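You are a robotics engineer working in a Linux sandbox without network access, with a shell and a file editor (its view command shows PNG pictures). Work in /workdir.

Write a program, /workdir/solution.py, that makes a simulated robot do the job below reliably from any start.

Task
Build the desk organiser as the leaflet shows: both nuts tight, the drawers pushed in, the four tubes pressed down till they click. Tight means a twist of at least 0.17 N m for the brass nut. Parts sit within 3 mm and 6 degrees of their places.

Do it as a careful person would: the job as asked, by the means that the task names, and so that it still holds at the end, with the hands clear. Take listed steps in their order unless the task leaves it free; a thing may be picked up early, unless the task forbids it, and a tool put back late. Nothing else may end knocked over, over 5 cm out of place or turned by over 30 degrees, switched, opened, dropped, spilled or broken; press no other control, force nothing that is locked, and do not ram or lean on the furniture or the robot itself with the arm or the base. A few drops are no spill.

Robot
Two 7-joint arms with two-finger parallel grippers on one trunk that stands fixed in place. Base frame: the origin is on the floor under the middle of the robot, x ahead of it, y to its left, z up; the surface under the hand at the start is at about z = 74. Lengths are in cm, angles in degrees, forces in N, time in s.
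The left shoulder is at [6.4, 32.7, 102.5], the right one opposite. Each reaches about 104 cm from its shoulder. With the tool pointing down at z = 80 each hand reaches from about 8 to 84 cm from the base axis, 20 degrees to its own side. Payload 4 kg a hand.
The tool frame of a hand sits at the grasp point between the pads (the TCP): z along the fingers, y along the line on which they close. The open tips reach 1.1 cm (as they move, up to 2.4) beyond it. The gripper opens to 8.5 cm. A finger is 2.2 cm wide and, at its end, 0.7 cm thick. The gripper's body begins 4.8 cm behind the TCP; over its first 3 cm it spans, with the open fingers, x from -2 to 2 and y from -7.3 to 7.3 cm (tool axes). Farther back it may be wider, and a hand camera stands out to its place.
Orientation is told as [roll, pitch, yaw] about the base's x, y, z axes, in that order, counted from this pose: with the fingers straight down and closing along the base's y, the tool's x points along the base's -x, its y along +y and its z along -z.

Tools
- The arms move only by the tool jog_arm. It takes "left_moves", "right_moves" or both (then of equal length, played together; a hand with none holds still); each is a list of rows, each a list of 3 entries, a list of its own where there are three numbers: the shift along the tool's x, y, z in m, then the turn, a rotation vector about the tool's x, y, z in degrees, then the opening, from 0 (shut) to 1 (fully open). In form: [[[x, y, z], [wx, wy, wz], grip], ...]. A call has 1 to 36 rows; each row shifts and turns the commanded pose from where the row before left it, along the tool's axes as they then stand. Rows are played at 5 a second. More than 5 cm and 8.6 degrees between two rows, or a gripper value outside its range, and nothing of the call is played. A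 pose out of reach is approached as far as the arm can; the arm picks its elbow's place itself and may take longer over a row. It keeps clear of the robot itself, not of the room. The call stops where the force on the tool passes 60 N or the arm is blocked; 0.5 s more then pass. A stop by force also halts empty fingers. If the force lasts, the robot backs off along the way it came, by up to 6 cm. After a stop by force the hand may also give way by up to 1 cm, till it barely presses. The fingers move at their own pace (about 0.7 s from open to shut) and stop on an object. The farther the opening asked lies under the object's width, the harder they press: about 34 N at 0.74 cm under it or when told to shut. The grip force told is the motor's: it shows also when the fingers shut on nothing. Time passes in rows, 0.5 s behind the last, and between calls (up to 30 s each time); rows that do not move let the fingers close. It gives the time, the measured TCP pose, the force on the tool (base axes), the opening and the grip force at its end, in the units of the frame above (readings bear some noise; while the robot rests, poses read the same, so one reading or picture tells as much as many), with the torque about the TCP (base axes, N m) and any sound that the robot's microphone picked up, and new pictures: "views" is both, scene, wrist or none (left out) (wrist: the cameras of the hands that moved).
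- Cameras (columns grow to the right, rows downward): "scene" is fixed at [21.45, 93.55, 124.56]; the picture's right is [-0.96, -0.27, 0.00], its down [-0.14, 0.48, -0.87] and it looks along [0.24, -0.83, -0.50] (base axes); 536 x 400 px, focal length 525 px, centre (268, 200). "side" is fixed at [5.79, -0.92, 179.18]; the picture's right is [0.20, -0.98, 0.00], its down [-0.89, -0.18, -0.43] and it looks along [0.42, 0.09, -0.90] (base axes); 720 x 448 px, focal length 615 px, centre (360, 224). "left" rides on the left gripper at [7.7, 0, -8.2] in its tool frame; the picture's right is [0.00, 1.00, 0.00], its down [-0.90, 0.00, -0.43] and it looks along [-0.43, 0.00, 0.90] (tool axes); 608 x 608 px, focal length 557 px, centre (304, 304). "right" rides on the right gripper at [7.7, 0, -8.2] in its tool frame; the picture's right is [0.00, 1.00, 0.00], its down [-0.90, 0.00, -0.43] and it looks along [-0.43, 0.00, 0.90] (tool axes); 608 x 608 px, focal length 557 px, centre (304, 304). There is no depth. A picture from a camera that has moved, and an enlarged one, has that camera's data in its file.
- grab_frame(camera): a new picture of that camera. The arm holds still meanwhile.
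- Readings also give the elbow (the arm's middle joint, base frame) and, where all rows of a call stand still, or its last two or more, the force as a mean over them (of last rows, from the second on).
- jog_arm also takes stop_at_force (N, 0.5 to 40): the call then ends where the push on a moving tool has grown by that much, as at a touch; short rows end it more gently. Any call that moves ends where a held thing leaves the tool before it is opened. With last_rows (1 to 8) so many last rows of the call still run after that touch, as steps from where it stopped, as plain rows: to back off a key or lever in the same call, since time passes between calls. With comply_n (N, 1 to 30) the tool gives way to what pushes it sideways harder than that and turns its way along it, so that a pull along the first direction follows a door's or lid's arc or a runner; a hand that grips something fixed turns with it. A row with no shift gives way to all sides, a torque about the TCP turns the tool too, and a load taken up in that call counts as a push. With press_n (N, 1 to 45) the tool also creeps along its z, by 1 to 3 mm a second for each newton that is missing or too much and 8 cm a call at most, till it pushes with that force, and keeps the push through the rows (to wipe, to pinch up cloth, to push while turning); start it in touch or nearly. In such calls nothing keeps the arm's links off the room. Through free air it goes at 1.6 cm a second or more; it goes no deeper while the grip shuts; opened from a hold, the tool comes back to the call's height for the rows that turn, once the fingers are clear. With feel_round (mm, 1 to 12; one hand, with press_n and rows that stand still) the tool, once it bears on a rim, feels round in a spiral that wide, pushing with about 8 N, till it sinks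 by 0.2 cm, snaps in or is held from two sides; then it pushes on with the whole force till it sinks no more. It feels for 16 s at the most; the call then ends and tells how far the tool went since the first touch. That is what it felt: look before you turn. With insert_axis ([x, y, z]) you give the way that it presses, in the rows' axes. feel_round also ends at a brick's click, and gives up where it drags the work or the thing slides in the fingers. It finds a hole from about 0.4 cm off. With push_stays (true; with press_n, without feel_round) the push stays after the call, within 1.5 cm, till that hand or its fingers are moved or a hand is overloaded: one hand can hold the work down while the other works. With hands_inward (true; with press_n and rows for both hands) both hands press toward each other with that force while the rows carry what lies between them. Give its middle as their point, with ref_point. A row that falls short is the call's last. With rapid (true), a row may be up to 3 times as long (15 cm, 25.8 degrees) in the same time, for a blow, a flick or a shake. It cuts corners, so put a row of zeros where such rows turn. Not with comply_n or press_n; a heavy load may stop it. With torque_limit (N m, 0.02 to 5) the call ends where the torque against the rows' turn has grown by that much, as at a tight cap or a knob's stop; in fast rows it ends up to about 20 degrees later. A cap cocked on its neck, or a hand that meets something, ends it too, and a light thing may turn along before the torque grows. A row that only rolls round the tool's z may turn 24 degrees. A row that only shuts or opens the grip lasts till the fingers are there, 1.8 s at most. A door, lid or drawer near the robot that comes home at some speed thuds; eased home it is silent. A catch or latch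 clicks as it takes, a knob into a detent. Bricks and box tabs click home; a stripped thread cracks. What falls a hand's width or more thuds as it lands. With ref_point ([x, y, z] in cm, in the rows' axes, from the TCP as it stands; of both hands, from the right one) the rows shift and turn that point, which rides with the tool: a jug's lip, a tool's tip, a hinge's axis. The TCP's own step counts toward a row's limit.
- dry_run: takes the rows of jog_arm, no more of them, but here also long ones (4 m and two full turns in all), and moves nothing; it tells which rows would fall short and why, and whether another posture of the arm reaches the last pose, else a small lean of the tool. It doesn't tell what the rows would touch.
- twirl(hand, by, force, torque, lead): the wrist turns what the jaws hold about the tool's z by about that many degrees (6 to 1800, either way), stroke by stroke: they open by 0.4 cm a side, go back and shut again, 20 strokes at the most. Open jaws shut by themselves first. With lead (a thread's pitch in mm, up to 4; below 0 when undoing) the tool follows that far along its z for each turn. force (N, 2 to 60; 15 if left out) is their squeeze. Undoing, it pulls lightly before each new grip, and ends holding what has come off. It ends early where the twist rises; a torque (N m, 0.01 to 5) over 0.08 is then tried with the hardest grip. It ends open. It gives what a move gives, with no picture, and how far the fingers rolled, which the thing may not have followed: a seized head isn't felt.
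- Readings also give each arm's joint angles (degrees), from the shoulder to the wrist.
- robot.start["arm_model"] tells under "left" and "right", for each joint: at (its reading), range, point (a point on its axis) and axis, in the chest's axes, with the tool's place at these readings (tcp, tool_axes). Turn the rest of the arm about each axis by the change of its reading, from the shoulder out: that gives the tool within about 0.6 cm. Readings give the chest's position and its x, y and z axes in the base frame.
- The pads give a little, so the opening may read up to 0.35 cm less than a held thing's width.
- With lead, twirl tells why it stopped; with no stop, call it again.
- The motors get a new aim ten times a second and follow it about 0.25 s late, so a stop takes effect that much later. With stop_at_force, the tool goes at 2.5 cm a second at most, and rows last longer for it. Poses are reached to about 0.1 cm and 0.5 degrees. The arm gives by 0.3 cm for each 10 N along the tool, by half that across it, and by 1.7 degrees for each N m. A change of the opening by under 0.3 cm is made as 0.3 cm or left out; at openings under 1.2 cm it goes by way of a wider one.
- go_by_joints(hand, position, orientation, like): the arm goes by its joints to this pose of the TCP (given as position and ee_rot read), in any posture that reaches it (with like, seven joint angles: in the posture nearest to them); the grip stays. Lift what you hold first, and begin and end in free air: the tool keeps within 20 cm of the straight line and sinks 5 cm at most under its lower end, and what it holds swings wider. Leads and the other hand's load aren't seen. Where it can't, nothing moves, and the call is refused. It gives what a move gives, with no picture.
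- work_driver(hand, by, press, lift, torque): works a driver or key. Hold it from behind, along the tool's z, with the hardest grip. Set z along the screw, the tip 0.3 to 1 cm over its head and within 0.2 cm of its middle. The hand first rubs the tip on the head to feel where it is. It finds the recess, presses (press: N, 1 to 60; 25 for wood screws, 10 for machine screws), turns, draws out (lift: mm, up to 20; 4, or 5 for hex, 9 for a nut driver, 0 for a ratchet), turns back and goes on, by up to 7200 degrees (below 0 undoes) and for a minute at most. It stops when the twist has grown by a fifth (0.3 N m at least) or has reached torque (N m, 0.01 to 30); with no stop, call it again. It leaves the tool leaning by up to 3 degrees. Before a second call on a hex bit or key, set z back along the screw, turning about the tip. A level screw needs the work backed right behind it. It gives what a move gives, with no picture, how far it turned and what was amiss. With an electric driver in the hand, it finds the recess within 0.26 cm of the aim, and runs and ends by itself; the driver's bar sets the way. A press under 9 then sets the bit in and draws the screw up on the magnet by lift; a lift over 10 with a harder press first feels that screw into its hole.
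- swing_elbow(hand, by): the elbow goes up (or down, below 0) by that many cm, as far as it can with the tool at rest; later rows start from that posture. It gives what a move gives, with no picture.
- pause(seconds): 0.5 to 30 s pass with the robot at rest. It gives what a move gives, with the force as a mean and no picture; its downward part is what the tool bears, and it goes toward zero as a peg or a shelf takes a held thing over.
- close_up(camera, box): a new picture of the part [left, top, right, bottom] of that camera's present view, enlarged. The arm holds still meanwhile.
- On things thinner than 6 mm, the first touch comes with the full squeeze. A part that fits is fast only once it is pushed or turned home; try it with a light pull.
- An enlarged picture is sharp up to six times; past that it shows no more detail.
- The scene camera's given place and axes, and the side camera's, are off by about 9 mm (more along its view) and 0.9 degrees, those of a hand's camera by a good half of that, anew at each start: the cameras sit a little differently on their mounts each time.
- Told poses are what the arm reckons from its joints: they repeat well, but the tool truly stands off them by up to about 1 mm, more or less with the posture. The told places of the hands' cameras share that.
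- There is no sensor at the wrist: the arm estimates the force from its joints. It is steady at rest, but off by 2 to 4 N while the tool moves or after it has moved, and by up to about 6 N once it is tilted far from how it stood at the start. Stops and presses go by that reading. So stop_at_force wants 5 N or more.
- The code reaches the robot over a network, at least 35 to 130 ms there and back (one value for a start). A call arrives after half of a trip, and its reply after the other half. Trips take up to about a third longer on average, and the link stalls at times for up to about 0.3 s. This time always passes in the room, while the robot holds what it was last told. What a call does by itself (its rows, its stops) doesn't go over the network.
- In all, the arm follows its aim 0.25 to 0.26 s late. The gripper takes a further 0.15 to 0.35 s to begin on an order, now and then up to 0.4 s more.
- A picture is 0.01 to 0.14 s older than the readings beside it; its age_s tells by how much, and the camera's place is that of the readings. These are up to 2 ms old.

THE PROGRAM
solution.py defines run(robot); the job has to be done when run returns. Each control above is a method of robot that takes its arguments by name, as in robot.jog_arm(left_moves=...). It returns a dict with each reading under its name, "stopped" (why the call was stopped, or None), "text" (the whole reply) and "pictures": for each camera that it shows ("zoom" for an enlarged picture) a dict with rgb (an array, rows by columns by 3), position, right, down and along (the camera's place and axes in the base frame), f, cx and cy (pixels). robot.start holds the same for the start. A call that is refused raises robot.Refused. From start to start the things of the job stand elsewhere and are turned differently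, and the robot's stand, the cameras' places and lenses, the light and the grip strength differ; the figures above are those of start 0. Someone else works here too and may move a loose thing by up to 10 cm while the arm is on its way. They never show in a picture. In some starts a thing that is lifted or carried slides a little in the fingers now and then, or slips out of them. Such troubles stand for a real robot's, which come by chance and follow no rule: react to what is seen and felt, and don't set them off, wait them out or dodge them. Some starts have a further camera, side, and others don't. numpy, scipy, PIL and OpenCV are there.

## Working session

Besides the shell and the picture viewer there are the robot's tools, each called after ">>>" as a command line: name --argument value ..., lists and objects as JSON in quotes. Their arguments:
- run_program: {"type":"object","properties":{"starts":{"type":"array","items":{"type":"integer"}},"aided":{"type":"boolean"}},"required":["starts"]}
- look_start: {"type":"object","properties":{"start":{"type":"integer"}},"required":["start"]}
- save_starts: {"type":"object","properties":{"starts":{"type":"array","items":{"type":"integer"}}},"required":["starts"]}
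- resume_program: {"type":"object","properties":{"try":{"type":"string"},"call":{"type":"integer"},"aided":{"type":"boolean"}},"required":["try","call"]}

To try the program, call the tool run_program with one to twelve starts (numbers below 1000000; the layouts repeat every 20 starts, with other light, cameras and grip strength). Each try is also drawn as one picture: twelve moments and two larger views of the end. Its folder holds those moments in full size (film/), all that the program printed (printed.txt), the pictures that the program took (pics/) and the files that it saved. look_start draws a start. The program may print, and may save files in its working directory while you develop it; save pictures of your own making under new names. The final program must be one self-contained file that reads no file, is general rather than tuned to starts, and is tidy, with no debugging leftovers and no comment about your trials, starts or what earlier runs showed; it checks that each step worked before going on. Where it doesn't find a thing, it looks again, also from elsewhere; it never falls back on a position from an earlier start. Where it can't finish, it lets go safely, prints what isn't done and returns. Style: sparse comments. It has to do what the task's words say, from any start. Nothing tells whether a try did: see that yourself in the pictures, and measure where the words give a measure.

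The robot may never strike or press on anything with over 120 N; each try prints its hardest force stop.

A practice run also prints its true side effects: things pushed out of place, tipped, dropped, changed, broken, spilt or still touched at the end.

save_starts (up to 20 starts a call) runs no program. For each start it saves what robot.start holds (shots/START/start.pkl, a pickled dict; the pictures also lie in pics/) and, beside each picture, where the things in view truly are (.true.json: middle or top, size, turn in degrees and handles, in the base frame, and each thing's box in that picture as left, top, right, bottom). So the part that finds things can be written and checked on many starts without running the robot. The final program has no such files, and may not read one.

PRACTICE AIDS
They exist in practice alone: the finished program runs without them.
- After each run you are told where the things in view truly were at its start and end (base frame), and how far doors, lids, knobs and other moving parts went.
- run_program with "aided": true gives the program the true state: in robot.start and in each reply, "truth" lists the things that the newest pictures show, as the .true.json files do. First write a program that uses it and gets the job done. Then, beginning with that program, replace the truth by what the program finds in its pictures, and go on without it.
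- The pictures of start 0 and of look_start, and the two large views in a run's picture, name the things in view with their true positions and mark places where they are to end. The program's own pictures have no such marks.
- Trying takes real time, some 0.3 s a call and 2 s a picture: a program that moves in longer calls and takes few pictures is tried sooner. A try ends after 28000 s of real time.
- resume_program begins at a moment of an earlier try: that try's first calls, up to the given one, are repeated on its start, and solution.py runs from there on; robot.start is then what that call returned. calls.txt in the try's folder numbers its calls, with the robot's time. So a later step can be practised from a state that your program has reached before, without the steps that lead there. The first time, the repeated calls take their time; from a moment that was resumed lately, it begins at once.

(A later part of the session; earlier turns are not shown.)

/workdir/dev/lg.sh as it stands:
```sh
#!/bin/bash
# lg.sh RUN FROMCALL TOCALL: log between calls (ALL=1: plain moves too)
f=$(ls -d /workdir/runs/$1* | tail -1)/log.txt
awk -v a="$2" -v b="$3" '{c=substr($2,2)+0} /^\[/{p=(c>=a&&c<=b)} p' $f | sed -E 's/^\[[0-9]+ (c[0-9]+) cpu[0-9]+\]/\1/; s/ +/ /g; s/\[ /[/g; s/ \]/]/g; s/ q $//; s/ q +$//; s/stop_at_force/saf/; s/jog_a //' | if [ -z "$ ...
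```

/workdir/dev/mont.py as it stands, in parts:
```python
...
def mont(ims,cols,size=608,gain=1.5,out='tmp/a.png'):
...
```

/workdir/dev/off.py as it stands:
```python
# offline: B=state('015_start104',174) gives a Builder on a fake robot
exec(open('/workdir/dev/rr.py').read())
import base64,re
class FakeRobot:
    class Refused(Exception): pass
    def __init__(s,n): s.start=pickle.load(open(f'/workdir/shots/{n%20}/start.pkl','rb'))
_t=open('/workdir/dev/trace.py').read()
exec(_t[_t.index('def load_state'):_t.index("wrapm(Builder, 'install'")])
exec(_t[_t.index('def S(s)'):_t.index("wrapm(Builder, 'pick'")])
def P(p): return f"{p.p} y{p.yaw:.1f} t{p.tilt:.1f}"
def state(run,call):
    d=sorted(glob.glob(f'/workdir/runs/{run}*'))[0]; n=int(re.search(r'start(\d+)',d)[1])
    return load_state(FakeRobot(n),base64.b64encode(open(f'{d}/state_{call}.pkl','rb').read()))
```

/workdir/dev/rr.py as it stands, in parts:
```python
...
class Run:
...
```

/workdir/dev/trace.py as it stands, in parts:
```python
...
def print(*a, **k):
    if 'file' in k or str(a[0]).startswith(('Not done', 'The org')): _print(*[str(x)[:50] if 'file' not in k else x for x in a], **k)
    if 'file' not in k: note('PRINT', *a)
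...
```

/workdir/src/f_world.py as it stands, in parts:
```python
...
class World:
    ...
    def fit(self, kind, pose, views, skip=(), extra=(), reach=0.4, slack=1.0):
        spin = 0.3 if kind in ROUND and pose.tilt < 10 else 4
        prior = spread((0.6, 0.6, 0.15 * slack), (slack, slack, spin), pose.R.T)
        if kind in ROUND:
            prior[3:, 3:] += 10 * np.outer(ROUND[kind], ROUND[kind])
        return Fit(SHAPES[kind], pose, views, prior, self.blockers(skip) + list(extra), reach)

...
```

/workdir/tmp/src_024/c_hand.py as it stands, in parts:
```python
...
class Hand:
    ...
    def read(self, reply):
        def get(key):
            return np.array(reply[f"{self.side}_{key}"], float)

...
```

```bash
cd /workdir && cat > tmp/a2.py <<'E'
exec(open('dev/off.py').read())
R=Run('032_start1007')
for n in (49,51,75):
    print(n,[ (t['name'],t['centre'],t.get('yaw'),t.get('tilt')) for t in R.t['views'][n].get('truth',[]) if 'deck' in t['name'] or 'floor' in t['name'] or 'leaf' in t['name']])
mont([R.fit(55,0,1,False),R.fit(55,1,1,False),R.fit(56,0,1,False),R.fit(56,1,1,False),R.fit(56,2,1,False),R.fit(60,0,1,False)],3,520)
E
python tmp/a2.py; sed -n 1,400p src/e_vision.py
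```

```text
49 [('organiser floor', [60.0, -2.4, 77.6], -90.0, 0), ('handled deck', [73.0, -0.7, 79.0], -89.0, 98)]
51 [('organiser floor', [60.0, -2.4, 77.6], -90.0, 0), ('handled deck', [73.0, -0.7, 79.0], -89.0, 98)]
75 [('organiser floor', [60.0, -2.4, 77.6], -90.0, 0), ('handled deck', [73.0, -0.7, 79.0], -89.0, 98)]


# Each paint is a stretch in (log red/green, log green/blue) with the table as white, and a width.
PAINTS = {
    "table": ((-0.01, -0.02), (0.04, 0.07), 0.04), "wood": ((0.10, 0.18), (0.26, 0.48), 0.03),
    "board": ((0.21, 0.18), (0.33, 0.38), 0.025), "tape": ((0.25, 0.58), (0.34, 0.9), 0.05),
    "brass": ((0.14, 0.7), (0.38, 1.25), 0.13), "yellow": ((0.22, 0.85), (0.26, 1.9), 0.08),
    "red": ((0.65, 0.2), (1.2, 0.15), 0.15), "pink": ((0.42, -0.05), (0.72, -0.2), 0.1),
    "blue": ((0.0, -0.26), (-0.6, -0.75), 0.13), "teal": ((-0.2, 0.12), (-1.0, 0.0), 0.1),
    "green": ((-0.2, 0.45), (-0.7, 1.0), 0.16),
}
TONES = np.float32([[0.35, 0.5, 0.15], [1.2, -1.2, 0], [0.35, 0.35, -0.7]])
DIRECTIONS = 8


def white_of(pictures):
    pixels = np.vstack([cv2.resize(np.float32(rgb), None, fx=0.25, fy=0.25, interpolation=cv2.INTER_AREA).reshape(-1, 3)
                        for rgb in pictures]) + 1
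    grey = pixels[(pixels.max(1) < 1.3 * pixels.min(1)) & (pixels.max(1) < 252)]
    if len(grey) < 200:
        return vec(135, 132, 120)
    return np.median(grey[grey[:, 1] >= np.percentile(grey[:, 1], 60)], axis=0)


class View:
    """A picture from a hand camera, with the tool pose at which it was taken."""

    def __init__(self, picture, tcp, mount, opening, white=None):
        axes = Rotation.from_matrix(np.array([picture["right"], picture["down"], picture["along"]]).T).as_matrix()
        self.tool = Pose(tcp, axes @ CAMERA.R.T)
        self.camera = self.tool @ mount
        self.f, self.centre = picture["f"], vec(picture["cx"], picture["cy"]) - 0.5
        self.rgb, self.fingers = np.asarray(picture["rgb"]), gripper(opening)
        self.white = white_of([self.rgb]) if white is None else white
        self.size = vec(*self.rgb.shape[1::-1])
        self.smooth = cv2.GaussianBlur(np.float32(self.rgb), (0, 0), 0.8) + 12
        self.paints, self.tracings = {}, {}

    def project(self, points):
        q = (points - self.camera.p) @ self.camera.R
        return q[..., :2] / np.maximum(q[..., 2:], 0.5) * self.f + self.centre

    def on_level(self, pixels, z):
        pixels = np.atleast_2d(pixels)
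        rays = lifted((pixels - self.centre) / self.f, 1) @ self.camera.R.T
        return self.camera.p + rays * ((z - self.camera.p[2]) / np.minimum(rays[:, 2:], -0.05))

    def inside(self, pixels, border=3):
        return ((pixels > border) & (pixels < self.size - 1 - border)).all(-1)

    def scale(self, point):
        return self.f / max(norm(point - self.camera.p), 1.0)

    def blind(self):
        """The fingers and the picture's border."""
        mask = np.ones(self.rgb.shape[:2], np.uint8)
        mask[2:-2, 2:-2] = 0
        for prism in self.fingers.prisms[5:]:
            cv2.fillConvexPoly(mask, cv2.convexHull(np.int32(self.project(self.tool @ prism.corners))), 1)
        return cv2.dilate(mask, np.ones((5, 5), np.uint8)) > 0

    def chroma(self):
        logs = np.log(cv2.GaussianBlur(np.float32(self.rgb), (0, 0), 1.1) / np.float32(self.white) + 0.06)
        return logs[..., :2] - logs[..., 1:]

    def paint(self, name):
        """How well each pixel matches the paint, from 0 to 1."""
        if name not in self.paints:
            a, b, width = map(np.float32, PAINTS[name])
            d = self.chroma - a
            d -= np.clip(d @ (b - a) / ((b - a) @ (b - a)), 0, 1)[..., None] * (b - a)
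            match = 1 / (1 + ((d * d).sum(2) / (1.7 * width) ** 2) ** 3)
            if name == "brass":
                glare = (self.smooth[..., 1] > 1.55 * self.white[1]) & (self.chroma[..., 1] > 0.08) & (self.chroma[..., 0] < 0.1)
                match = np.maximum(match, np.float32(0.8) * glare)
            self.paints[name] = np.where(self.blind, np.float32(0.5), match)
        return self.paints[name]

    def edge_gaps(self):
        """For each direction, the distance from each pixel to the next edge that runs across it."""
        tones = cv2.transform(np.log(self.smooth), TONES)
        dx, dy = (cv2.Sobel(tones, -1, *d, scale=0.125) for d in ((1, 0), (0, 1)))
        xx, yy, xy = (dx * dx).sum(2), (dy * dy).sum(2), (dx * dy).sum(2)
        way = 0.5 * np.arctan2(2 * xy, xx - yy)
        size = np.sqrt(np.hypot(2 * xy, xx - yy))
        low = max(0.018, 2.5 * float(np.median(size)))
        edges = cv2.Canny(*(np.int16(1000 * size * f(way)) for f in (np.cos, np.sin)), 1000 * low, 1800 * low, L2gradient=True)
        edges = (edges > 0) & ~self.blind
        return np.array([cv2.distanceTransform(np.uint8(~(edges & (abs(wrap(way / np.pi * DIRECTIONS - k, DIRECTIONS)) < 0.95))),
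                                               cv2.DIST_L2, 3) for k in range(DIRECTIONS)])

    def cells(self, pixels):
        column, row = np.moveaxis(np.clip(pixels + 0.5, 0, self.size - 1).astype(int), -1, 0)
        return row, column

    def sample(self, image, points):
        """The image's values where the points show, and -1 for those out of sight."""
        pixels = self.project(points)
        return np.where(self.inside(pixels) & ~self.blind[self.cells(pixels)], np.float32(image[self.cells(pixels)]), -1)

    def unhidden(self, points, blockers):
        """Which points are in the picture and not behind the fingers or the (shape, pose, margin) blockers."""
        seen = self.inside(self.project(points))
        for shape, pose, margin in [(self.fingers, self.tool, 0.06), *blockers]:
            eye, local = pose.inv @ self.camera.p, pose.inv @ points
            if not seen.any():
                break
            if np.linalg.norm(np.cross(unit(local[seen] - eye), shape.middle - eye), axis=1).min() > shape.radius + 0.3:
                continue
            for prism in shape.prisms:
                if prism.distance(eye[None])[0] > 1.5:
                    seen[seen] = ~prism.hides(eye, local[seen], margin)
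        return seen

    def visible_edges(self, shape, pose, blockers):
        e = shape.edges
        e = e[facing(e, unit(pose.inv @ self.camera.p - e[:, :3]))]
        return e[self.unhidden(pose @ e[:, :3], [*itself(shape, pose), *blockers])]

    def tracing(self, shape, pose):
        """A mask of the pixels along the edges of a shape."""
        if pose not in self.tracings:
            e = self.visible_edges(shape, pose, [])
            ends = np.stack([self.project(pose @ (e[:, :3] + s * e[:, 3:6])) for s in (0.25, -0.25)], 1)
            width = max(round(0.3 * self.scale(pose @ shape.middle)), 3)
            self.tracings[pose] = cv2.polylines(np.zeros(self.blind.shape, np.uint8), np.int32(ends + 0.5), False, 1, width) > 0
        return self.tracings[pose]

    def colour_match(self, shape, pose, blockers):
        """The paint of each visible point of the shape's faces, and how well the picture matches it."""
        s = shape.skin
        keep = ((unit(pose.inv @ self.camera.p - s[:, :3]) * s[:, 3:]).sum(1) > 0.25) & (shape.paints != "steel")
        keep[keep] = self.unhidden(pose @ s[keep, :3], [*itself(shape, pose), *blockers])
        return shape.paints[keep], self.match(shape.paints[keep], pose @ s[keep, :3])

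    def match(self, paints, points):
        row, column = self.cells(self.project(points))
        match = np.zeros(row.shape)
        for name in np.unique(paints):
            match[..., paints == name] = self.paint(name)[row[..., paints == name], column[..., paints == name]]
        return match

    def across(self, edges, pose):
        """Pixels of the edge points and the picture's directions across them (for a hole's rim: inward)."""
        points = pose @ edges[:, :3]
        pixels = self.project(points)
        along = unit(self.project(points + 0.01 * edges[:, 3:6] @ pose.R.T) - pixels)
        normals = np.c_[-along[:, 1], along[:, 0]]
        flip = ((self.project(points + 0.01 * edges[:, 6:9] @ pose.R.T) - pixels) * normals).sum(1) < 0
        return pixels, np.where(flip[:, None], -normals, normals)

    def find_edges(self, edges, pose, reach):
        """Looks across each edge point for the picture's edge: its pixel, the direction across it, and a weight."""
        pixels, normals = self.across(edges, pose)
        ticks = np.arange(-np.ceil(reach) - 2.5, np.ceil(reach) + 2.6, 0.5)
        along = np.c_[normals[:, 1], -normals[:, 0]]
        profile = 0
        for side in (-1.5, 0, 1.5):
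            at = np.float32(pixels[:, None] + normals[:, None] * ticks[:, None] + side * along[:, None])
            profile += cv2.remap(self.smooth, at[..., 0], at[..., 1], cv2.INTER_CUBIC, borderMode=cv2.BORDER_REPLICATE) / 3
        rise, level, ticks = profile[:, 2:] - profile[:, :-2], profile[:, 1:-1], ticks[1:-1]
        slope = (rise / level) @ TONES.T
        strength = np.linalg.norm(slope, axis=2) * np.where((edges[:, 12:] == 2) & (slope[..., 0] > 0), 0.4, 1)
        here = strength[:, 3:-3]
        merit = np.where((here >= strength[:, 2:-4]) & (here > strength[:, 4:-2]) & (here > 0.012),
                         np.sqrt(np.minimum(here, 0.15)) * np.exp(-(ticks[3:-3] / reach) ** 2), 0)
        row, best = np.arange(len(edges)), merit.argmax(1) + 3
        weights = (merit.max(1) > 0) * np.clip(strength[row, best] / 0.05, 0, 1)
        # Relative contrast peaks on an edge's dark side; the plain contrast gives its true place.
        near = rise[row[:, None], best[:, None] + np.arange(-3, 4)] / level[row, best][:, None]
        plain = ((near @ TONES.T) * slope[row, best][:, None]).sum(2)
        peak = plain[:, 1:-1].argmax(1) + 1
        a, b, c = (plain[row, peak + k] for k in (-1, 0, 1))
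        shift = ticks[best + peak - 3] + np.clip(0.25 * (a - c) / np.minimum(a - 2 * b + c, -1e-9), -0.3, 0.3)
        return pixels + normals * shift[:, None], normals, weights


def itself(shape, pose):
    return [(member, pose @ place, -0.025) for member, place in shape.members]


def facing(edges, to_eye):
    a, b, kind = (to_eye * edges[:, 6:9]).sum(-1), (to_eye * edges[:, 9:12]).sum(-1), edges[:, 12]
    return (np.choose(kind.astype(int), (np.maximum(a, b) > 0, a * b < 0, b > 0.2, np.minimum(a, b) > 0))
            & (abs((to_eye * edges[:, 3:6]).sum(-1)) < 0.97))


def spread(shifts, turns, frame=np.eye(3)):
    """Information matrix of a pose with these standard deviations along the frame's axes (cm, degrees)."""
    both = np.kron(np.eye(2), frame)
    return both @ np.diag(1 / np.r_[shifts, turns] ** 2) @ both.T


class Fit:
    """Pulls a shape's edges onto those in the pictures; the prior is an information matrix about centre."""

    def __init__(self, shape, pose, views, prior, blockers=(), reach=0.4, centre=None):
        self.shape, self.views, self.blockers = shape, views, blockers
        centre = centre or pose
        for k, share in enumerate((1, 1, 0.6, 0.4, 0.25, 0.15, 0.1, 0.1)):
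            if k in (0, 2, 5):
                seen = [(view, view.visible_edges(shape, pose, blockers)) for view in views]
                seen = [(view, edges) for view, edges in seen if len(edges) > 3]
            found = []
            for view, edges in seen:
                pixels = max(2.0, share * reach * view.scale(pose @ shape.middle))
                found.append((view, edges[:, :3], pixels, *view.find_edges(edges, pose, pixels)))
            for _ in range(3):
                information, pull, support = prior.copy(), prior @ pose.offset(centre), [np.zeros(1)]
                for view, local, pixels, targets, normals, weights in found:
                    q = view.camera.inv @ (pose @ local)
                    miss = ((targets - view.project(pose @ local)) * normals).sum(1)
                    grad = view.f / q[:, 2:] * np.c_[normals, -(normals * q[:, :2]).sum(1) / q[:, 2]] @ view.camera.R.T @ pose.R
                    J = np.c_[grad, np.radians(np.cross(local, grad))]
                    w = weights / (1 + (miss / (0.3 * pixels)) ** 2) ** 2 / max(1.0, 0.3 * pixels) ** 2 / max(1.0, len(miss) / 40)
                    information += J.T @ (J * w[:, None])
                    pull += J.T @ (w * miss)
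                    support.append(np.minimum(weights * 2, 1) * (abs(miss) < max(1.2, 0.035 * view.scale(pose @ shape.middle))))
                pose = pose.nudged(np.linalg.solve(information, pull))
        self.hits = [(view, view.cells(targets), hit) for (view, _, _, targets, *_), hit in zip(found, support[1:])]
        support = np.concatenate(support)
        self.pose, self.information, self.support, self.count = pose, information, float(support.mean()), len(support)

    def discount(self):
        """Takes no support from edges that other things explain."""
        near = [(shape, pose) for shape, pose, _ in self.blockers
                if norm(pose @ shape.middle - self.pose.p) < shape.radius + self.shape.radius + 8]
        own = [hit[~np.any([0 * hit] + [view.tracing(*other)[cells] for other in near], axis=0)] for view, cells, hit in self.hits]
        self.support = min(self.support, float(np.concatenate([np.zeros(1 + self.count // 40), *own]).mean()) + 0.03)
        return self

    def matches(self):
        return [np.concatenate(m) for m in zip(*(v.colour_match(self.shape, self.pose, self.blockers) for v in self.views))]

    @property
    def colour(self):
        paints, match = self.matches
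        _, kind, counts = np.unique(paints, return_inverse=True, return_counts=True)
        weight = counts[kind] ** -0.5
        return float((match @ weight + 0.25) / (weight.sum() + 0.5))

    @property
    def marks(self):
        """How clearly the faces of a second colour show where they should, from -1 to 1."""
        paints, match = self.matches
        return float(np.tanh((2 * match[paints != self.shape.paints[0]] - 1).sum() / 10))

    @property
    def quality(self):
        return self.support * min(1.0, self.colour / 0.9) * self.count / (self.count + 4)


def some(rows, n):
    return np.random.default_rng(0).permutation(len(rows))[:n]


def colour_merit(view, shape, rows, R, p):
    """For many poses (R, p) at once: how well the faces' colours match."""
    skin, paints = shape.skin[rows], shape.paints[rows]
    eye = np.einsum("nji,nj->ni", R, view.camera.p - p)
    weight = np.clip(unit(eye) @ skin[:, 3:].T, 0, 0.5) + 1e-4
    match = view.match(paints, skin[:, :3] @ R.transpose(0, 2, 1) + p[:, None])
    return (match * weight).sum(1) / weight.sum(1)


def edge_merit(view, shape, rows, R, p, slack):
    """For many poses at once: the share of the edges that have a picture's edge within the slack."""
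    edges = shape.edges[rows]
    eye = np.einsum("nji,nj->ni", R, view.camera.p - p)
    n, m = np.nonzero(facing(edges, unit(eye[:, None] - edges[:, :3])))
    points = np.einsum("kij,kj->ki", R[n], edges[m, :3]) + p[n]
    pixels = view.project(points)
    along = view.project(points + 0.01 * np.einsum("kij,kj->ki", R[n], edges[m, 3:6])) - pixels
    way = np.round(np.arctan2(along[:, 0], -along[:, 1]) / np.pi * DIRECTIONS).astype(int) % DIRECTIONS
    row, column = view.cells(pixels)
    reach = np.maximum(slack * view.f / np.linalg.norm(eye, axis=1), 1.5)[n]
    match = np.where(view.blind[row, column], 0.35, 1 / (1 + (view.edge_gaps[way, row, column] / reach) ** 2))
    return np.bincount(n, match, len(p)) / (np.bincount(n, minlength=len(p)) + 1)


def search(view, shape, rest, yaws, spots, step, most=4, loose=False):
    """The best-looking poses of a shape that rests as told, over the spots (its middle, on the support) and yaws."""
    rest = rest.shifted(-(rest @ shape.middle) * (1, 1, 0))
    spots = spots[view.inside(view.project(spots + rest @ shape.middle), 0)]
    skin = np.flatnonzero(((rest @ shape.skin[:, :3])[:, 2] > 0.05) & (shape.skin[:, 3:] @ rest.R[2] > -0.5)
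                          & (shape.paints != "steel"))
    edges = np.flatnonzero((rest @ shape.edges[:, :3])[:, 2] > -0.05)
    skin, edges = skin[some(skin, 90)], edges[some(edges, 260)]
    present = np.max([view.paint(name) * ~view.blind for name in np.unique(shape.paints[skin])], axis=0)
    size = 2 * int(min(0.4 * shape.radius, 2.0) * view.scale(view.on_level(view.centre, 76)[0])) + 1
    spots = spots[cv2.blur(present, (size, size))[view.cells(view.project(spots + rest @ shape.middle))] > 0.12]
    if not len(spots):
        return []

    def poses(states):
        R = Rotation.from_euler("xyz", states[:, 3:], degrees=True).as_matrix()
        return R @ rest.R, states[:, :3] + R @ rest.p

    def best(states, n, faces, rims=0, slack=0.0):
        merit = []
        for part in np.array_split(states, len(states) // 3000 + 1):
            R, p = poses(part)
            merit.append(np.minimum(colour_merit(view, shape, skin[:faces], R, p), 0.9)
                         * (edge_merit(view, shape, edges[:rims], R, p, slack) if rims else 1))
        merit = np.concatenate(merit)
        order = np.argsort(-merit)[:n]
        order = order[merit[order] > 0.55 * merit.max()]
        return states[order], merit[order]

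    states = np.array([np.c_[spots, np.zeros((len(spots), 2)), np.full(len(spots), yaw)] for yaw in yaws]).reshape(-1, 6)
    states, _ = best(states, 30000, 20)
    states, _ = best(states, 2500, 20, 50, step)
    states, _ = best(states, 600, 60, 260, 0.7 * step)
    seeds = []
    for state in states:
        if len(seeds) < 3 * most and all(norm(state[:2] - s[:2]) > 2 * step or abs(wrap(state[5] - s[5])) > 30 for s in seeds):
            seeds.append(state)
    rng = np.random.default_rng(0)
    swing = np.degrees(1 / shape.radius)
    scatter = step * vec(1, 1, loose, loose * swing, loose * swing, swing * (len(yaws) > 1))
    found = []
    for state in seeds:
        for share in (0.7, 0.5, 0.35, 0.2) * (1 + loose):
            (state,), (merit,) = best(np.vstack([state, state + share * scatter * rng.normal(size=(40, 6))]),
                                      1, 60, 260, share * step)
        R, p = poses(state[None])
        found.append((merit, Pose(p[0], R[0])))
    return sorted(found, key=lambda f: -f[0])[:2 * most]


def tumble(views, shape, pose):
    """The best-looking pose near this one, leaning any way, in all the pictures together."""
    rng, skin, edges = np.random.default_rng(0), some(shape.skin, 100), some(shape.edges, 220)
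    R, middle = pose.R[None], (pose @ shape.middle)[None]
    for size in (1.0, 0.7, 0.5, 0.35, 0.25, 0.18, 0.12, 0.08, 0.05):
        parents = np.arange(600 if size > 0.6 else 300) % len(R)
        steps = size * rng.normal(size=(len(parents), 6)) * (np.arange(len(parents)) >= len(R))[:, None]
        R = Rotation.from_rotvec(steps[:, 3:] * min(2.0 / shape.radius, 0.6)).as_matrix() @ R[parents]
        middle = middle[parents] + 1.3 * steps[:, :3]
        p = middle - R @ shape.middle
        merit = sum(np.minimum(colour_merit(v, shape, skin, R, p), 0.9) * edge_merit(v, shape, edges, R, p, size) for v in views)
        best = np.argsort(-merit)[:16]
        R, middle = R[best], middle[best]
    return Pose(middle[0] - R[0] @ shape.middle, R[0])


def best_of(view, shape, pose, R, p, steps, blockers, slack, most=4):
    """Those of the poses (R, p) near a pose whose edges match best, and whose steps from it differ by more than one."""
    rows = np.flatnonzero(view.unhidden(pose @ shape.edges[:, :3], [*itself(shape, pose), *blockers]))
    merit = edge_merit(view, shape, rows[some(rows, 200)], R, p, slack)
    best = []
    for i in np.argsort(-merit)[:300]:
        if len(best) < most and all(norm(steps[i] - steps[k]) > 1 for k in best):
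            best.append(i)
    return [Pose(p[i], R[i]) for i in best]


def slides(view, shape, pose, point, tool, blockers, any_way=False):
    """The best-looking poses of a held shape that has slid down between the pads, or turned there about the point."""
    ticks = np.arange(-2.1, 2.2, 0.15)
    steps = np.array([s for s in itertools.product(ticks, ticks, np.arange(-24, 25, 3))
                      if any_way or (s[1] > -0.1 and abs(s[0]) < min(0.2 + 0.6 * s[1], 1))])
    R = Rotation.from_rotvec(np.outer(steps[:, 2], tool.R[:, 1]), degrees=True).as_matrix() @ pose.R
    p = pose @ point + steps[:, :2] @ tool.R[:, ::2].T - R @ point
    return best_of(view, shape, pose, R, p, steps / (0.35, 0.35, 7), blockers, 0.1)


def shoves(view, shape, pose, blockers):
    """The best-looking poses of a shape that has been pushed a little way over the table."""
    point = view.on_level(view.centre, pose.p[2] + 4)[0]
    steps = np.array(list(itertools.product(np.arange(-1.4, 1.5, 0.2), np.arange(-1.4, 1.5, 0.2), np.arange(-7.5, 8, 1.5))))
    R = Rotation.from_rotvec(np.outer(steps[:, 2], Z), degrees=True).as_matrix()
    p = point + lifted(steps[:, :2], 0) + R @ (pose.p - point)
    return best_of(view, shape, pose, R @ pose.R, p, steps / (0.5, 0.5, 3.5), blockers, 0.12)
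```

View /workdir/tmp/a.png

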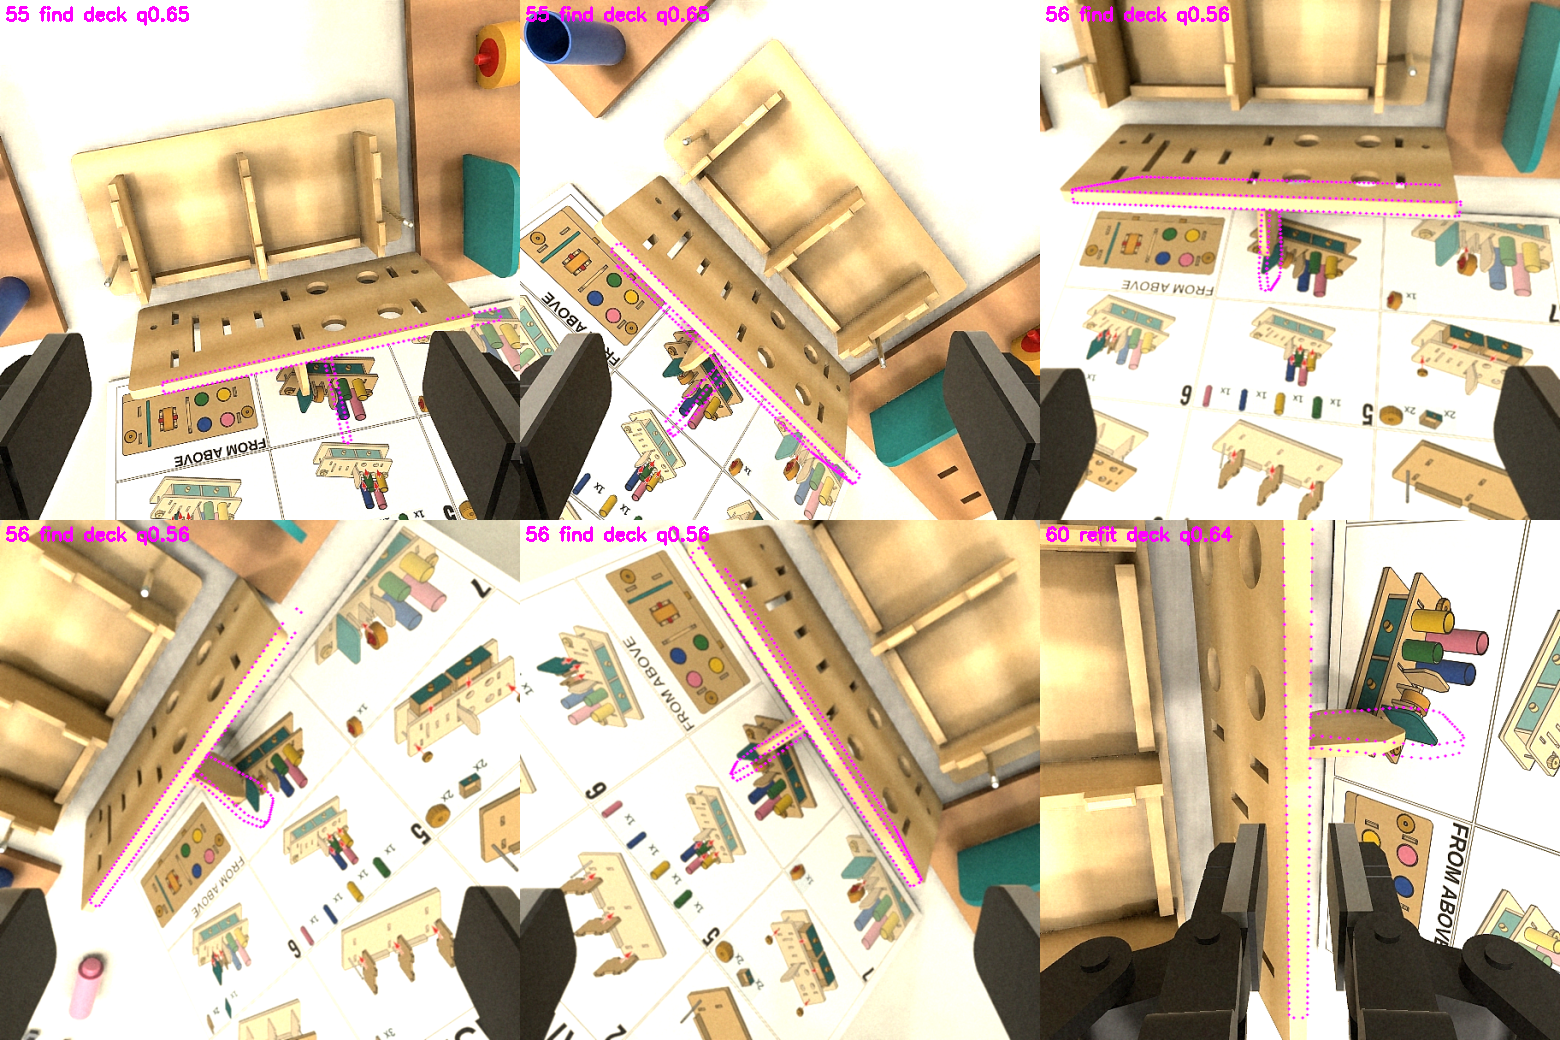

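```bash
cd /workdir && W=170 dev/lg.sh 032_start1011 425 640 | grep -v ' ! ' | grep -v go_by | head -64; ls runs/032_start1011/state_*
```

```text
c426 HARNESS drop drawer 7 of 15 [29.97 0.83 91.16]
c427 PRINT right drawer: the drawer slipped out of the fingers
c439 FIT 104 find drawer [74, 75] [33.21 -2.76 78.59] y-0.2 t170.2 q0.96 s0.97 c0.98 n407 
c439 PICK drawer right tool [27.49 -2.74 77.43] yaw -0 tilt 10 pt [-5.29 0. 2.18] w 1.38 cost 2.14
c448 FIT 105 refit drawer [76] [33.18 -2.74 78.7] y-0.3 t170.7 q0.93 s0.95 c0.94 n162 d[-0.01 -0.02 -0.11 -0.36 -0.5 0.13]
c450 FIT 106 refit drawer [76, 77] [33.2 -2.73 78.68] y-0.3 t170.5 q0.88 s0.89 c0.93 n281 d[0.01 -0.01 0.02 0. 0.12 -0.01]
c454 SETDOWN right tool [22.68 -0.01 77.73] yaw 0 tilt 0 pt [-5.29 0. 2.18] w 1.38 cost 2.00
c457 FIT 107 held drawer [78] [28.5 -0.11 80.9] y-0.2 t179.8 q0.64 s0.76 c0.81 n59 d[0.02 -0. 0.02 0.04 -0.3 -0.04]
c457 in tool [-0.61 -0. 1.94] [-0.04 0.28 0.01] [0.76, 0.91, 0.72, 0.74, 0.75]
c460 PICK drawer right tool [21.48 0. 76.85] yaw -0 tilt 45 pt [-5.29 0. 2.18] w 1.38 cost 4.87
c461 dry right right hand would fall short: row 7, 8, 9, 10, 11, 12, 13, 14 (row 7: the arm would meet the robot's body; short by 0.6 cm and 5.0 degrees; another pos
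c464 dry right right hand would fall short: row 10, 11, 12, 13, 14, 15, 16, 17 (row 10: the arm would meet the robot's body; short by 2.1 cm and 0.0 degrees; another
c466 dry right right hand would fall short: row 10, 11, 12, 13, 14, 15, 16, 17 (row 10: the arm would meet the robot's body; short by 2.5 cm and 0.0 degrees; another
c468 dry right right hand would fall short: row 10, 11, 12, 13, 14, 15, 16, 17 (row 10: the arm would meet the robot's body; short by 2.8 cm and 0.0 degrees; another
c469 dry right right hand would fall short: row 10, 11, 12, 13, 14, 15, 16, 17 (row 10: the arm would meet the robot's body; short by 2.8 cm and 0.0 degrees; another
c471 dry right right hand would fall short: row 10, 11, 12, 13, 14, 15, 16, 17, 18 (row 10: the arm would meet the robot's body; short by 2.9 cm and 0.0 degrees; ano
c473 dry right right hand would fall short: row 10, 11, 12, 13, 14, 15, 16, 17, 18 (row 10: the arm would meet the robot's body; short by 2.1 cm and 0.0 degrees; ano
c476 dry right right hand would fall short: row 10, 11, 12, 13, 14, 15, 16, 17 (row 10: the arm would meet the robot's body; short by 2.1 cm and 0.0 degrees; no clea
c478 dry right right hand would fall short: row 10, 11, 12, 13, 14, 15, 16, 17 (row 10: the arm would meet the robot's body; short by 2.5 cm and 0.0 degrees; no clea
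c480 dry right right hand would fall short: row 10, 11, 12, 13, 14, 15, 16, 17 (row 10: the arm would meet the robot's body; short by 2.9 cm and 0.0 degrees; no clea
c481 dry right right hand would fall short: row 10, 11, 12, 13, 14, 15, 16, 17 (row 10: the arm would meet the robot's body; short by 2.9 cm and 0.0 degrees; no clea
c483 dry right right hand would fall short: row 10, 11, 12, 13, 14, 15, 16, 17 (row 10: the arm would meet the robot's body; short by 2.1 cm and 0.0 degrees; no clea
c485 dry right right hand would fall short: row 10, 11, 12, 13, 14, 15, 16, 17 (row 10: the arm would meet the robot's body; short by 2.1 cm and 0.0 degrees; no clea
c487 dry right right hand would fall short: row 10, 11, 12, 13, 14, 15, 16, 17 (row 10: the arm would meet the robot's body; short by 2.1 cm and 0.0 degrees; no clea
c487 PRINT right drawer: the right hand does not reach [17. 0. 81.]
c489 PICK drawer left tool [21.48 0. 76.85] yaw -0 tilt 45 pt [-5.29 0. 2.18] w 1.38 cost 4.89
c493 dry left left hand would fall short: row 19, 20, 21, 22, 23, 24 (row 19: the arm would meet the robot's body; short by 0.5 cm and 2.0 degrees; another posture 
c496 dry left left hand would fall short: row 11, 12, 13, 14, 15, 16 (row 11: the arm would meet the robot's body; short by 3.2 cm and 0.0 degrees; another posture 
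c498 dry left left hand would fall short: row 11, 12, 13, 14, 15, 16 (row 11: the arm would meet the robot's body; short by 3.4 cm and 0.0 degrees; another posture 
c499 dry left left hand would fall short: row 11, 12, 13, 14, 15, 16 (row 11: the arm would meet the robot's body; short by 3.4 cm and 0.0 degrees; another posture 
c501 dry left left hand would fall short: row 11, 12, 13, 14, 15, 16 (row 11: the arm would meet the robot's body; short by 2.6 cm and 0.0 degrees; another posture 
c503 dry left left hand would fall short: row 11, 12, 13, 14, 15, 16, 17 (row 11: the arm would meet the robot's body; short by 2.6 cm and 0.0 degrees; another post
c505 dry left left hand would fall short: row 11, 12, 13, 14, 15, 16, 17 (row 11: the arm would meet the robot's body; short by 3.1 cm and 0.0 degrees; another post
c506 dry left left hand would fall short: row 11, 12, 13, 14, 15, 16 (row 11: the arm would meet the robot's body; short by 3.1 cm and 0.0 degrees; no clear posture
c508 dry left left hand would fall short: row 11, 12, 13, 14, 15, 16 (row 11: the arm would meet the robot's body; short by 3.2 cm and 0.0 degrees; no clear posture
c510 dry left left hand would fall short: row 11, 12, 13, 14, 15, 16 (row 11: the arm would meet the robot's body; short by 3.1 cm and 0.0 degrees; no clear posture
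c512 dry left left hand would fall short: row 11, 12, 13, 14, 15, 16 (row 11: the arm would meet the robot's body; short by 3.4 cm and 0.0 degrees; no clear posture
c513 dry left left hand would fall short: row 11, 12, 13, 14, 15, 16 (row 11: the arm would meet the robot's body; short by 3.4 cm and 0.0 degrees; no clear posture
c515 dry left left hand would fall short: row 11, 12, 13, 14, 15, 16 (row 11: the arm would meet the robot's body; short by 2.8 cm and 0.0 degrees; no clear posture
c517 dry left left hand would fall short: row 11, 12, 13, 14, 15, 16 (row 11: the arm would meet the robot's body; short by 2.6 cm and 0.0 degrees; no clear posture
c519 dry left left hand would fall short: row 11, 12, 13, 14, 15, 16 (row 11: the arm would meet the robot's body; short by 2.5 cm and 0.0 degrees; no clear posture
c519 PRINT right drawer: the left hand does not reach [17. 0. 81.]
c542 FIT 108 base organiser [79] [44.45 1.25 73.97] y-0.7 t0.0 q0.99 s0.99 c0.98 n822 d[0. -0.01 0.02 -0.01 -0. -0.45]
c542 FIT 109 base organiser [79] [44.45 1.25 73.97] y-0.7 t0.0 q0.99 s0.99 c0.98 n822 d[0.13 0.05 0.02 -0.01 -0. 1.34]
c542 FIT 110 base organiser [79] [44.45 1.25 73.97] y-0.7 t0.0 q0.98 s0.99 c0.98 n822 d[0.2 0.07 0.02 -0.01 -0. -2.71]
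c542 FIT 111 base organiser [79] [44.45 1.25 73.97] y-0.7 t0.0 q0.99 s0.99 c0.98 n822 d[-0. -0. 0. -0. 0. -0.]
c542 DRAG drawer [28. -0. 76.] [3. 0.]
c553 FIT 112 find drawer [80, 81] [31.38 0.02 78.02] y0.2 t179.2 q0.96 s0.97 c0.97 n428 
c565 FIT 113 base organiser [82] [44.45 1.27 73.98] y-0.7 t0.0 q0.99 s0.99 c0.98 n822 d[0. 0.02 0.01 -0.01 -0. 0.01]
c565 FIT 114 base organiser [82] [44.45 1.27 73.98] y-0.7 t0.0 q0.98 s0.99 c0.98 n822 d[0.16 0.13 0.01 -0.01 0. 1.38]
c565 FIT 115 base organiser [82] [44.45 1.27 73.98] y-0.7 t0.0 q0.99 s0.99 c0.98 n822 d[0.15 0. 0.01 -0. 0. -2.63]
c565 FIT 116 base organiser [82] [44.45 1.27 73.98] y-0.7 t0.0 q0.99 s0.99 c0.98 n822 d[0. -0. -0. -0. -0. -0.02]
c565 DRAG drawer [31. 0. 76.] [0. 3.]
c571 FIT 117 find drawer [83, 84] [31.45 2.82 77.92] y-0.7 t178.5 q0.94 s0.95 c0.97 n472 
c587 FIT 118 base organiser [85] [44.47 1.28 73.97] y-0.6 t0.0 q0.98 s0.99 c0.98 n822 d[0.02 0.01 -0.01 -0.01 -0. 0.03]
c587 FIT 119 base organiser [85] [44.47 1.28 73.97] y-0.7 t0.0 q0.98 s0.99 c0.98 n822 d[0.18 0.12 -0. -0.01 -0. 1.4]
c587 FIT 120 base organiser [85] [44.47 1.28 73.97] y-0.6 t0.0 q0.98 s0.98 c0.98 n822 d[0.17 -0.01 -0. -0. 0. -2.62]
c587 FIT 121 base organiser [85] [44.47 1.28 73.97] y-0.6 t0.0 q0.98 s0.99 c0.98 n822 d[0. 0. -0. 0. -0. 0.01]
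c587 DRAG drawer [31. 3. 76.] [0. 3.]
c593 FIT 122 find drawer [86, 87] [31.7 5.67 77.94] y-3.5 t179.1 q0.93 s0.93 c0.98 n430 
c604 FIT 123 base organiser [88] [44.48 1.27 73.97] y-0.7 t0.0 q0.98 s0.99 c0.98 n815 d[0.01 -0.01 -0. -0. 0. -0.05]
c604 FIT 124 base organiser [88] [44.48 1.27 73.97] y-0.7 t0.0 q0.98 s0.99 c0.98 n815 d[0.17 0.1 -0. -0. 0. 1.32]
c604 FIT 125 base organiser [88] [44.48 1.27 73.97] y-0.7 t0.0 q0.98 s0.99 c0.98 n815 d[0.07 -0.04 -0. 0. 0. -1.57]
c604 FIT 126 base organiser [88] [44.48 1.27 73.97] y-0.7 t0.0 q0.98 s0.99 c0.98 n815 d[0.47 -0.07 0. 0. 0. -3.01]
runs/032_start1011/state_132.pkl
runs/032_start1011/state_152.pkl
runs/032_start1011/state_172.pkl
runs/032_start1011/state_233.pkl
runs/032_start1011/state_310.pkl
runs/032_start1011/state_377.pkl
runs/032_start1011/state_414.pkl
runs/032_start1011/state_59.pkl
runs/032_start1011/state_648.pkl
runs/032_start1011/state_790.pkl
runs/032_start1011/state_920.pkl
```

```bash
cd /workdir && cat src/b_arm.py | head -90; grep -h "robot's body" runs/0[0-3]*/log.txt | wc -l; grep -l "robot's body" runs/0[0-3]*/log.txt | tr '\n' ' '; grep -h "does not reach" runs/0[2-3]*/log.txt | sed 's/.*PRINT//' | sort | uniq -c | sort -rn | head -30
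```

```text
ELBOW_FLOOR, WRIST = 100.0, 31.0


class Arm:
    """Kinematics of one arm, from the model that the robot gives."""

    def __init__(self, model, chest):
        self.zero = np.array(model["at"], float)
        self.low, self.high = np.array(model["range"], float).T
        self.points = chest @ np.array(model["point"], float)
        self.axes = unit(np.array(model["axis"], float) @ chest.R.T)
        self.tool = chest @ Pose(model["tcp"], Rotation.from_matrix(np.array(model["tool_axes"]).T).as_matrix())
        self.shoulder = self.points[1]

    def stretch(self, tool):
        """From the shoulder to the wrist."""
        return tool.along(-WRIST).p - self.shoulder

    def forward(self, q):
        R, t = np.eye(3), np.zeros(3)
        points, axes = np.empty((7, 3)), np.empty((7, 3))
        for i, (point, axis, d) in enumerate(zip(self.points, self.axes, q - self.zero)):
            points[i], axes[i] = R @ point + t, R @ axis
            R = R @ turn(axis, d)
            t = points[i] - R @ point
        return Pose(R @ self.tool.p + t, R @ self.tool.R), points, axes

    def margin(self, q):
        room = np.minimum(q - self.low, self.high - q)
        return float(min(room.min(), room[3] if q[3] > 70 else room[3] - 14))

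    def solve(self, q, goal, rounds=8, relax=2.0):
        """Joint angles near q that reach the goal, drifting off the limits; None if there are none."""
        q = np.array(q, float)
        for k in range(rounds):
            pose, points, axes = self.forward(q)
            error = np.r_[(goal.p - pose.p) / 30, cv2.Rodrigues(goal.R @ pose.R.T)[0].ravel()]
            size = norm(error)
            if size < 2e-3 and k:
                return q
            J = np.vstack([np.cross(axes, pose.p - points).T / 30, axes.T])
            push = (np.exp((self.low - q) / 15) - np.exp((q - self.high) / 15)) * 4
            push[1] -= np.sign(q[1]) * np.clip((abs(q[1]) - 55) / 60, 0, 1)
            push = np.radians(np.clip(push, -1, 1) * relax) * (k < rounds - 4 and (k == 0 or size > 0.02))
            free = np.ones(7)
            for _ in range(3):
                A = J * free
                inverse = A.T @ np.linalg.inv(A @ A.T + 1e-4 * np.eye(6))
                dq = np.degrees(push * free + inverse @ (error * min(1, 0.5 / (size + 1e-9)) - A @ push))
                stuck = ((q <= self.low) & (dq < 0)) | ((q >= self.high) & (dq > 0))
                if not stuck.any():
                    break
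                free[stuck] = 0
            q = np.clip(q + dq * min(1, 30 / (abs(dq).max() + 1e-9)), self.low, self.high)
        return None

    def follow(self, q, poses):
        """The least room to a joint limit along the poses; negative if they can't be followed."""
        room = 90.0
        for pose in poses:
            nxt = self.solve(q, pose)
            if nxt is None or abs(nxt - q).max() > 35 or self.forward(nxt)[1][3][2] < ELBOW_FLOOR:
                return -1.0
            q = nxt
            room = min(room, self.margin(q))
        return room

    def postures(self, goal):
        """Different joint solutions for a pose, with the elbow up."""
        bearing = np.sign(self.axes[0][2]) * heading(self.stretch(goal))
        found = []
        for swing, flip, wrist, roll in itertools.product((0, -55, 55), (1, -1), (1, -1), (-90, 90)):
            q = vec(bearing - swing * 0.6, 35, swing, 85, -swing * 0.4, 75, roll)
            if flip < 0:
                q[:3] = q[0] + 180, -q[1], q[2] + 180
            if wrist < 0:
                q[4:6] = q[4] + 180, -q[5]
            q = self.solve(np.clip(wrap(q), self.low + 3, self.high - 3), goal, rounds=30, relax=4.0)
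            if q is not None and all(abs(q - other).max() > 20 for other in found):
                found.append(q)
        return [q for q in found if self.forward(q)[1][3][2] > ELBOW_FLOOR + 8]
40
runs/015_start101/log.txt runs/019_start110/log.txt runs/032_start1010/log.txt runs/032_start1011/log.txt       4  inner cheek: the left hand does not reach [65. -2. 89.]
      2  middle wall: the right hand does not reach [ 45.  -3. 100.]
      2  middle wall: the right hand does not reach [ 42.  -4. 101.]
      1  yellow tube: the right hand does not reach [48. 15. 99.]
      1  right drawer: the right hand does not reach [17.  0. 81.]
      1  right drawer: the left hand does not reach [17.  0. 81.]
      1  left wall: the right hand does not reach [ 42.  -4. 101.]
      1  divider: the left hand does not reach [64. 28. 88.]
```

```bash
cd /workdir && W=200 dev/lg.sh 032_start1005 700 800 | grep -v ' ! ' | head -50;  ls runs/032_start1005/state_*|tr '\n' ' '
```

```text
c705 FIT 157 base organiser [129] [65.23 0.96 73.94] y1.5 t0.1 q0.91 s0.94 c0.91 n104 d[0.04 0.04 -0. -0.03 -0.02 0.01]
c705 FIT 158 fit pink [129] [67.72 8.75 80.27] y1.5 t0.3 q0.92 s0.95 c0.89 n143 d[-0.01 0.02 -0.06 -0.05 0.23 0.]
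c705 off pink tube [-0.01 0.02 -0.06] [-0.05 0.23 0.]
c705 === JOB inner cheek
c705 PICK cheek left tool [54.82 33.28 80.86] yaw -3 tilt 0 pt [0. 0. 3.4] w 0.6 cost 3.00
c711 FIT 159 refit cheek [130] [54.88 33.26 75.3] y-2.7 t0.0 q0.94 s0.96 c0.94 n181 d[0.04 -0.01 -0.07 0.01 0.15 0.04]
c713 FIT 160 refit cheek [130, 131] [54.88 33.23 75.3] y-2.8 t0.0 q0.91 s0.92 c0.96 n360 d[0. -0.03 0. 0.01 -0.01 -0.06]
c717 PLACE left tool [65.31 -1.82 85.83] yaw 1 tilt 0 pt [0. 0. 3.4] w 0.6 cost 6.40
c717 PRINT inner cheek: the left hand does not reach [65. -2. 89.]
c720 PLACE left tool [65.31 -1.82 85.83] yaw -179 tilt 0 pt [0. 0. 3.4] w 0.6 cost 7.19
c720 PRINT inner cheek: the left hand does not reach [65. -2. 89.]
c723 PLACE left tool [65.31 -1.82 85.83] yaw 1 tilt 0 pt [0. 0. 3.4] w 0.6 cost 11.40
c723 PRINT inner cheek: the left hand does not reach [65. -2. 89.]
c726 PLACE left tool [65.31 -1.82 85.83] yaw -179 tilt 0 pt [0. 0. 3.4] w 0.6 cost 12.19
c726 PRINT inner cheek: the left hand does not reach [65. -2. 89.]
c729 SETDOWN left tool [49.3 0.98 80.29] yaw -3 tilt 0 pt [0. 0. 3.4] w 0.6 cost 3.00
c731 HARNESS drop cheek 5 of 12 [49.27 1.11 87.59]
c732 PRINT inner cheek: the cheek slipped out of the fingers
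c742 FIT 161 find cheek [132, 133] [51.75 14. 74.31] y-3.6 t89.1 q0.96 s0.96 c0.98 n601 
c751 FIT 162 find cheek [134, 135, 136] [51.71 14.01 74.37] y-3.4 t90.1 q0.94 s0.95 c0.98 n874 
c751 PICK cheek left tool [51.67 12.7 76.29] yaw 87 tilt 1 pt [0. 0. 1.3] w 4.2 cost 4.09
c755 FIT 163 refit cheek [137] [51.72 14.02 74.3] y176.6 t90.0 q0.93 s0.95 c0.97 n265 d[-0.01 0.07 -0.01 0.14 -0.05 1.07]
c757 FIT 164 refit cheek [137, 138] [51.74 14.01 74.3] y176.6 t90.0 q0.92 s0.92 c0.98 n537 d[-0.01 -0. 0.01 -0.01 0.02 0.]
c761 PASS left tool [49.3 2.69 92.01] yaw 90 tilt 45 pt [0. 0. 1.3] w 4.2 cost 0.00 -> right tool [49.3 -1.63 93.61] yaw -0 tilt 45 pt [0. 0. 3.4] w 0.6 cost 0.00
c764 FIT 165 held cheek [139] [49.27 2.28 89.78] y179.8 t44.7 q0.95 s0.97 c0.97 n257 d[0. -0.02 0.02 0.34 0.02 0.12]
c764 in tool [0.05 0. 1.91] [0.06 0.31 0.] [0.97, 0.97, 0.98, 0.74, 0.59]
c767 go_by r 0 [40.09 -17.59 107.98] [44.6 0. -0.2] F [1.5 -1.8 0.] w 1.65 0.1 q [25 10 42 109 131 -84 32] 
c775 FIT 166 fit cheek [140, 141, 142] [49.3 2.33 89.76] y-0.2 t45.0 q0.81 s0.85 c0.88 n271 d[0.03 0.02 -0.05 0.29 0.03 -0.]
c780 PLACE right tool [65.31 -1.82 85.83] yaw 1 tilt 0 pt [0. 0. 3.4] w 0.6 cost 6.12
c785 FIT 167 held cheek [143] [65.3 -1.91 83.29] y1.3 t0.4 q0.82 s0.95 c0.80 n111 d[0.03 -0.03 -0. -0.41 -0.34 0.07]
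c785 in tool [-0. -0. 2.13] [0.37 -0.26 -0.04] [0.95, 0.88, 0.95, 0.88, 0.87]
c785 FIT 168 base organiser [143] [65.26 0.97 73.99] y1.6 t0.0 q0.79 s0.80 c0.95 n390 d[0.03 0.01 0.04 0.08 0. 0.09]
c785 goal [65.35 -1.84 85.92]
c790 FIT 169 base organiser [144] [65.32 0.9 74.] y1.4 t0.0 q0.90 s0.90 c0.93 n596 d[0.06 -0.07 0.01 -0.04 -0.04 -0.18]
c790 FIT 170 SLID cheek [144] [65.38 -1.87 82.54] y1.3 t0.4 q0.90 s0.93 c0.94 n105 d[-0.03 -0.02 0.16 -0.01 0.01 0.]
c790 in tool [0.03 -0.03 1.97] [0.39 -0.25 -0.04] [0.8, 0.93, 0.55, 0.65, 0.7]
c795 FIT 171 base organiser [145] [65.23 1. 73.96] y1.7 t0.1 q0.87 s0.87 c0.94 n615 d[-0.03 0.03 -0.03 0.04 -0. 0.08]
c795 FIT 172 fit cheek [145] [65.35 -1.8 80.3] y1.8 t0.1 q0.95 s0.97 c0.94 n181 d[0.04 0. -0.06 0.08 -0.04 0.14]
c795 off inner cheek [0.04 0. -0.06] [0.08 -0.04 0.14]
c795 === JOB outer cheek
c795 PICK cheek left tool [54.6 37.78 79.22] yaw -3 tilt 15 pt [0. 0. 2.2] w 0.6 cost 0.27
c798 go_by r 0 [39.99 -25.99 108.01] [0.2 -0.1 1.8] F [0. -2.9 -0.5] w 1.6 0.0 q [-38 11 -59 94 9 81 160] 
runs/032_start1005/state_101.pkl runs/032_start1005/state_131.pkl runs/032_start1005/state_241.pkl runs/032_start1005/state_282.pkl runs/032_start1005/state_422.pkl runs/032_start1005/state_461.pkl runs/032_start1005/state_496.pkl runs/032_start1005/state_559.pkl runs/032_start1005/state_61.pkl runs/032_start1005/state_619.pkl runs/032_start1005/state_642.pkl runs/032_start1005/state_705.pkl runs/032_start1005/state_795.pkl runs/032_start1005/state_820.pkl runs/032_start1005/state_83.pkl runs/032_start1005/state_855.pkl runs/032_start1005/state_935.pkl 
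```

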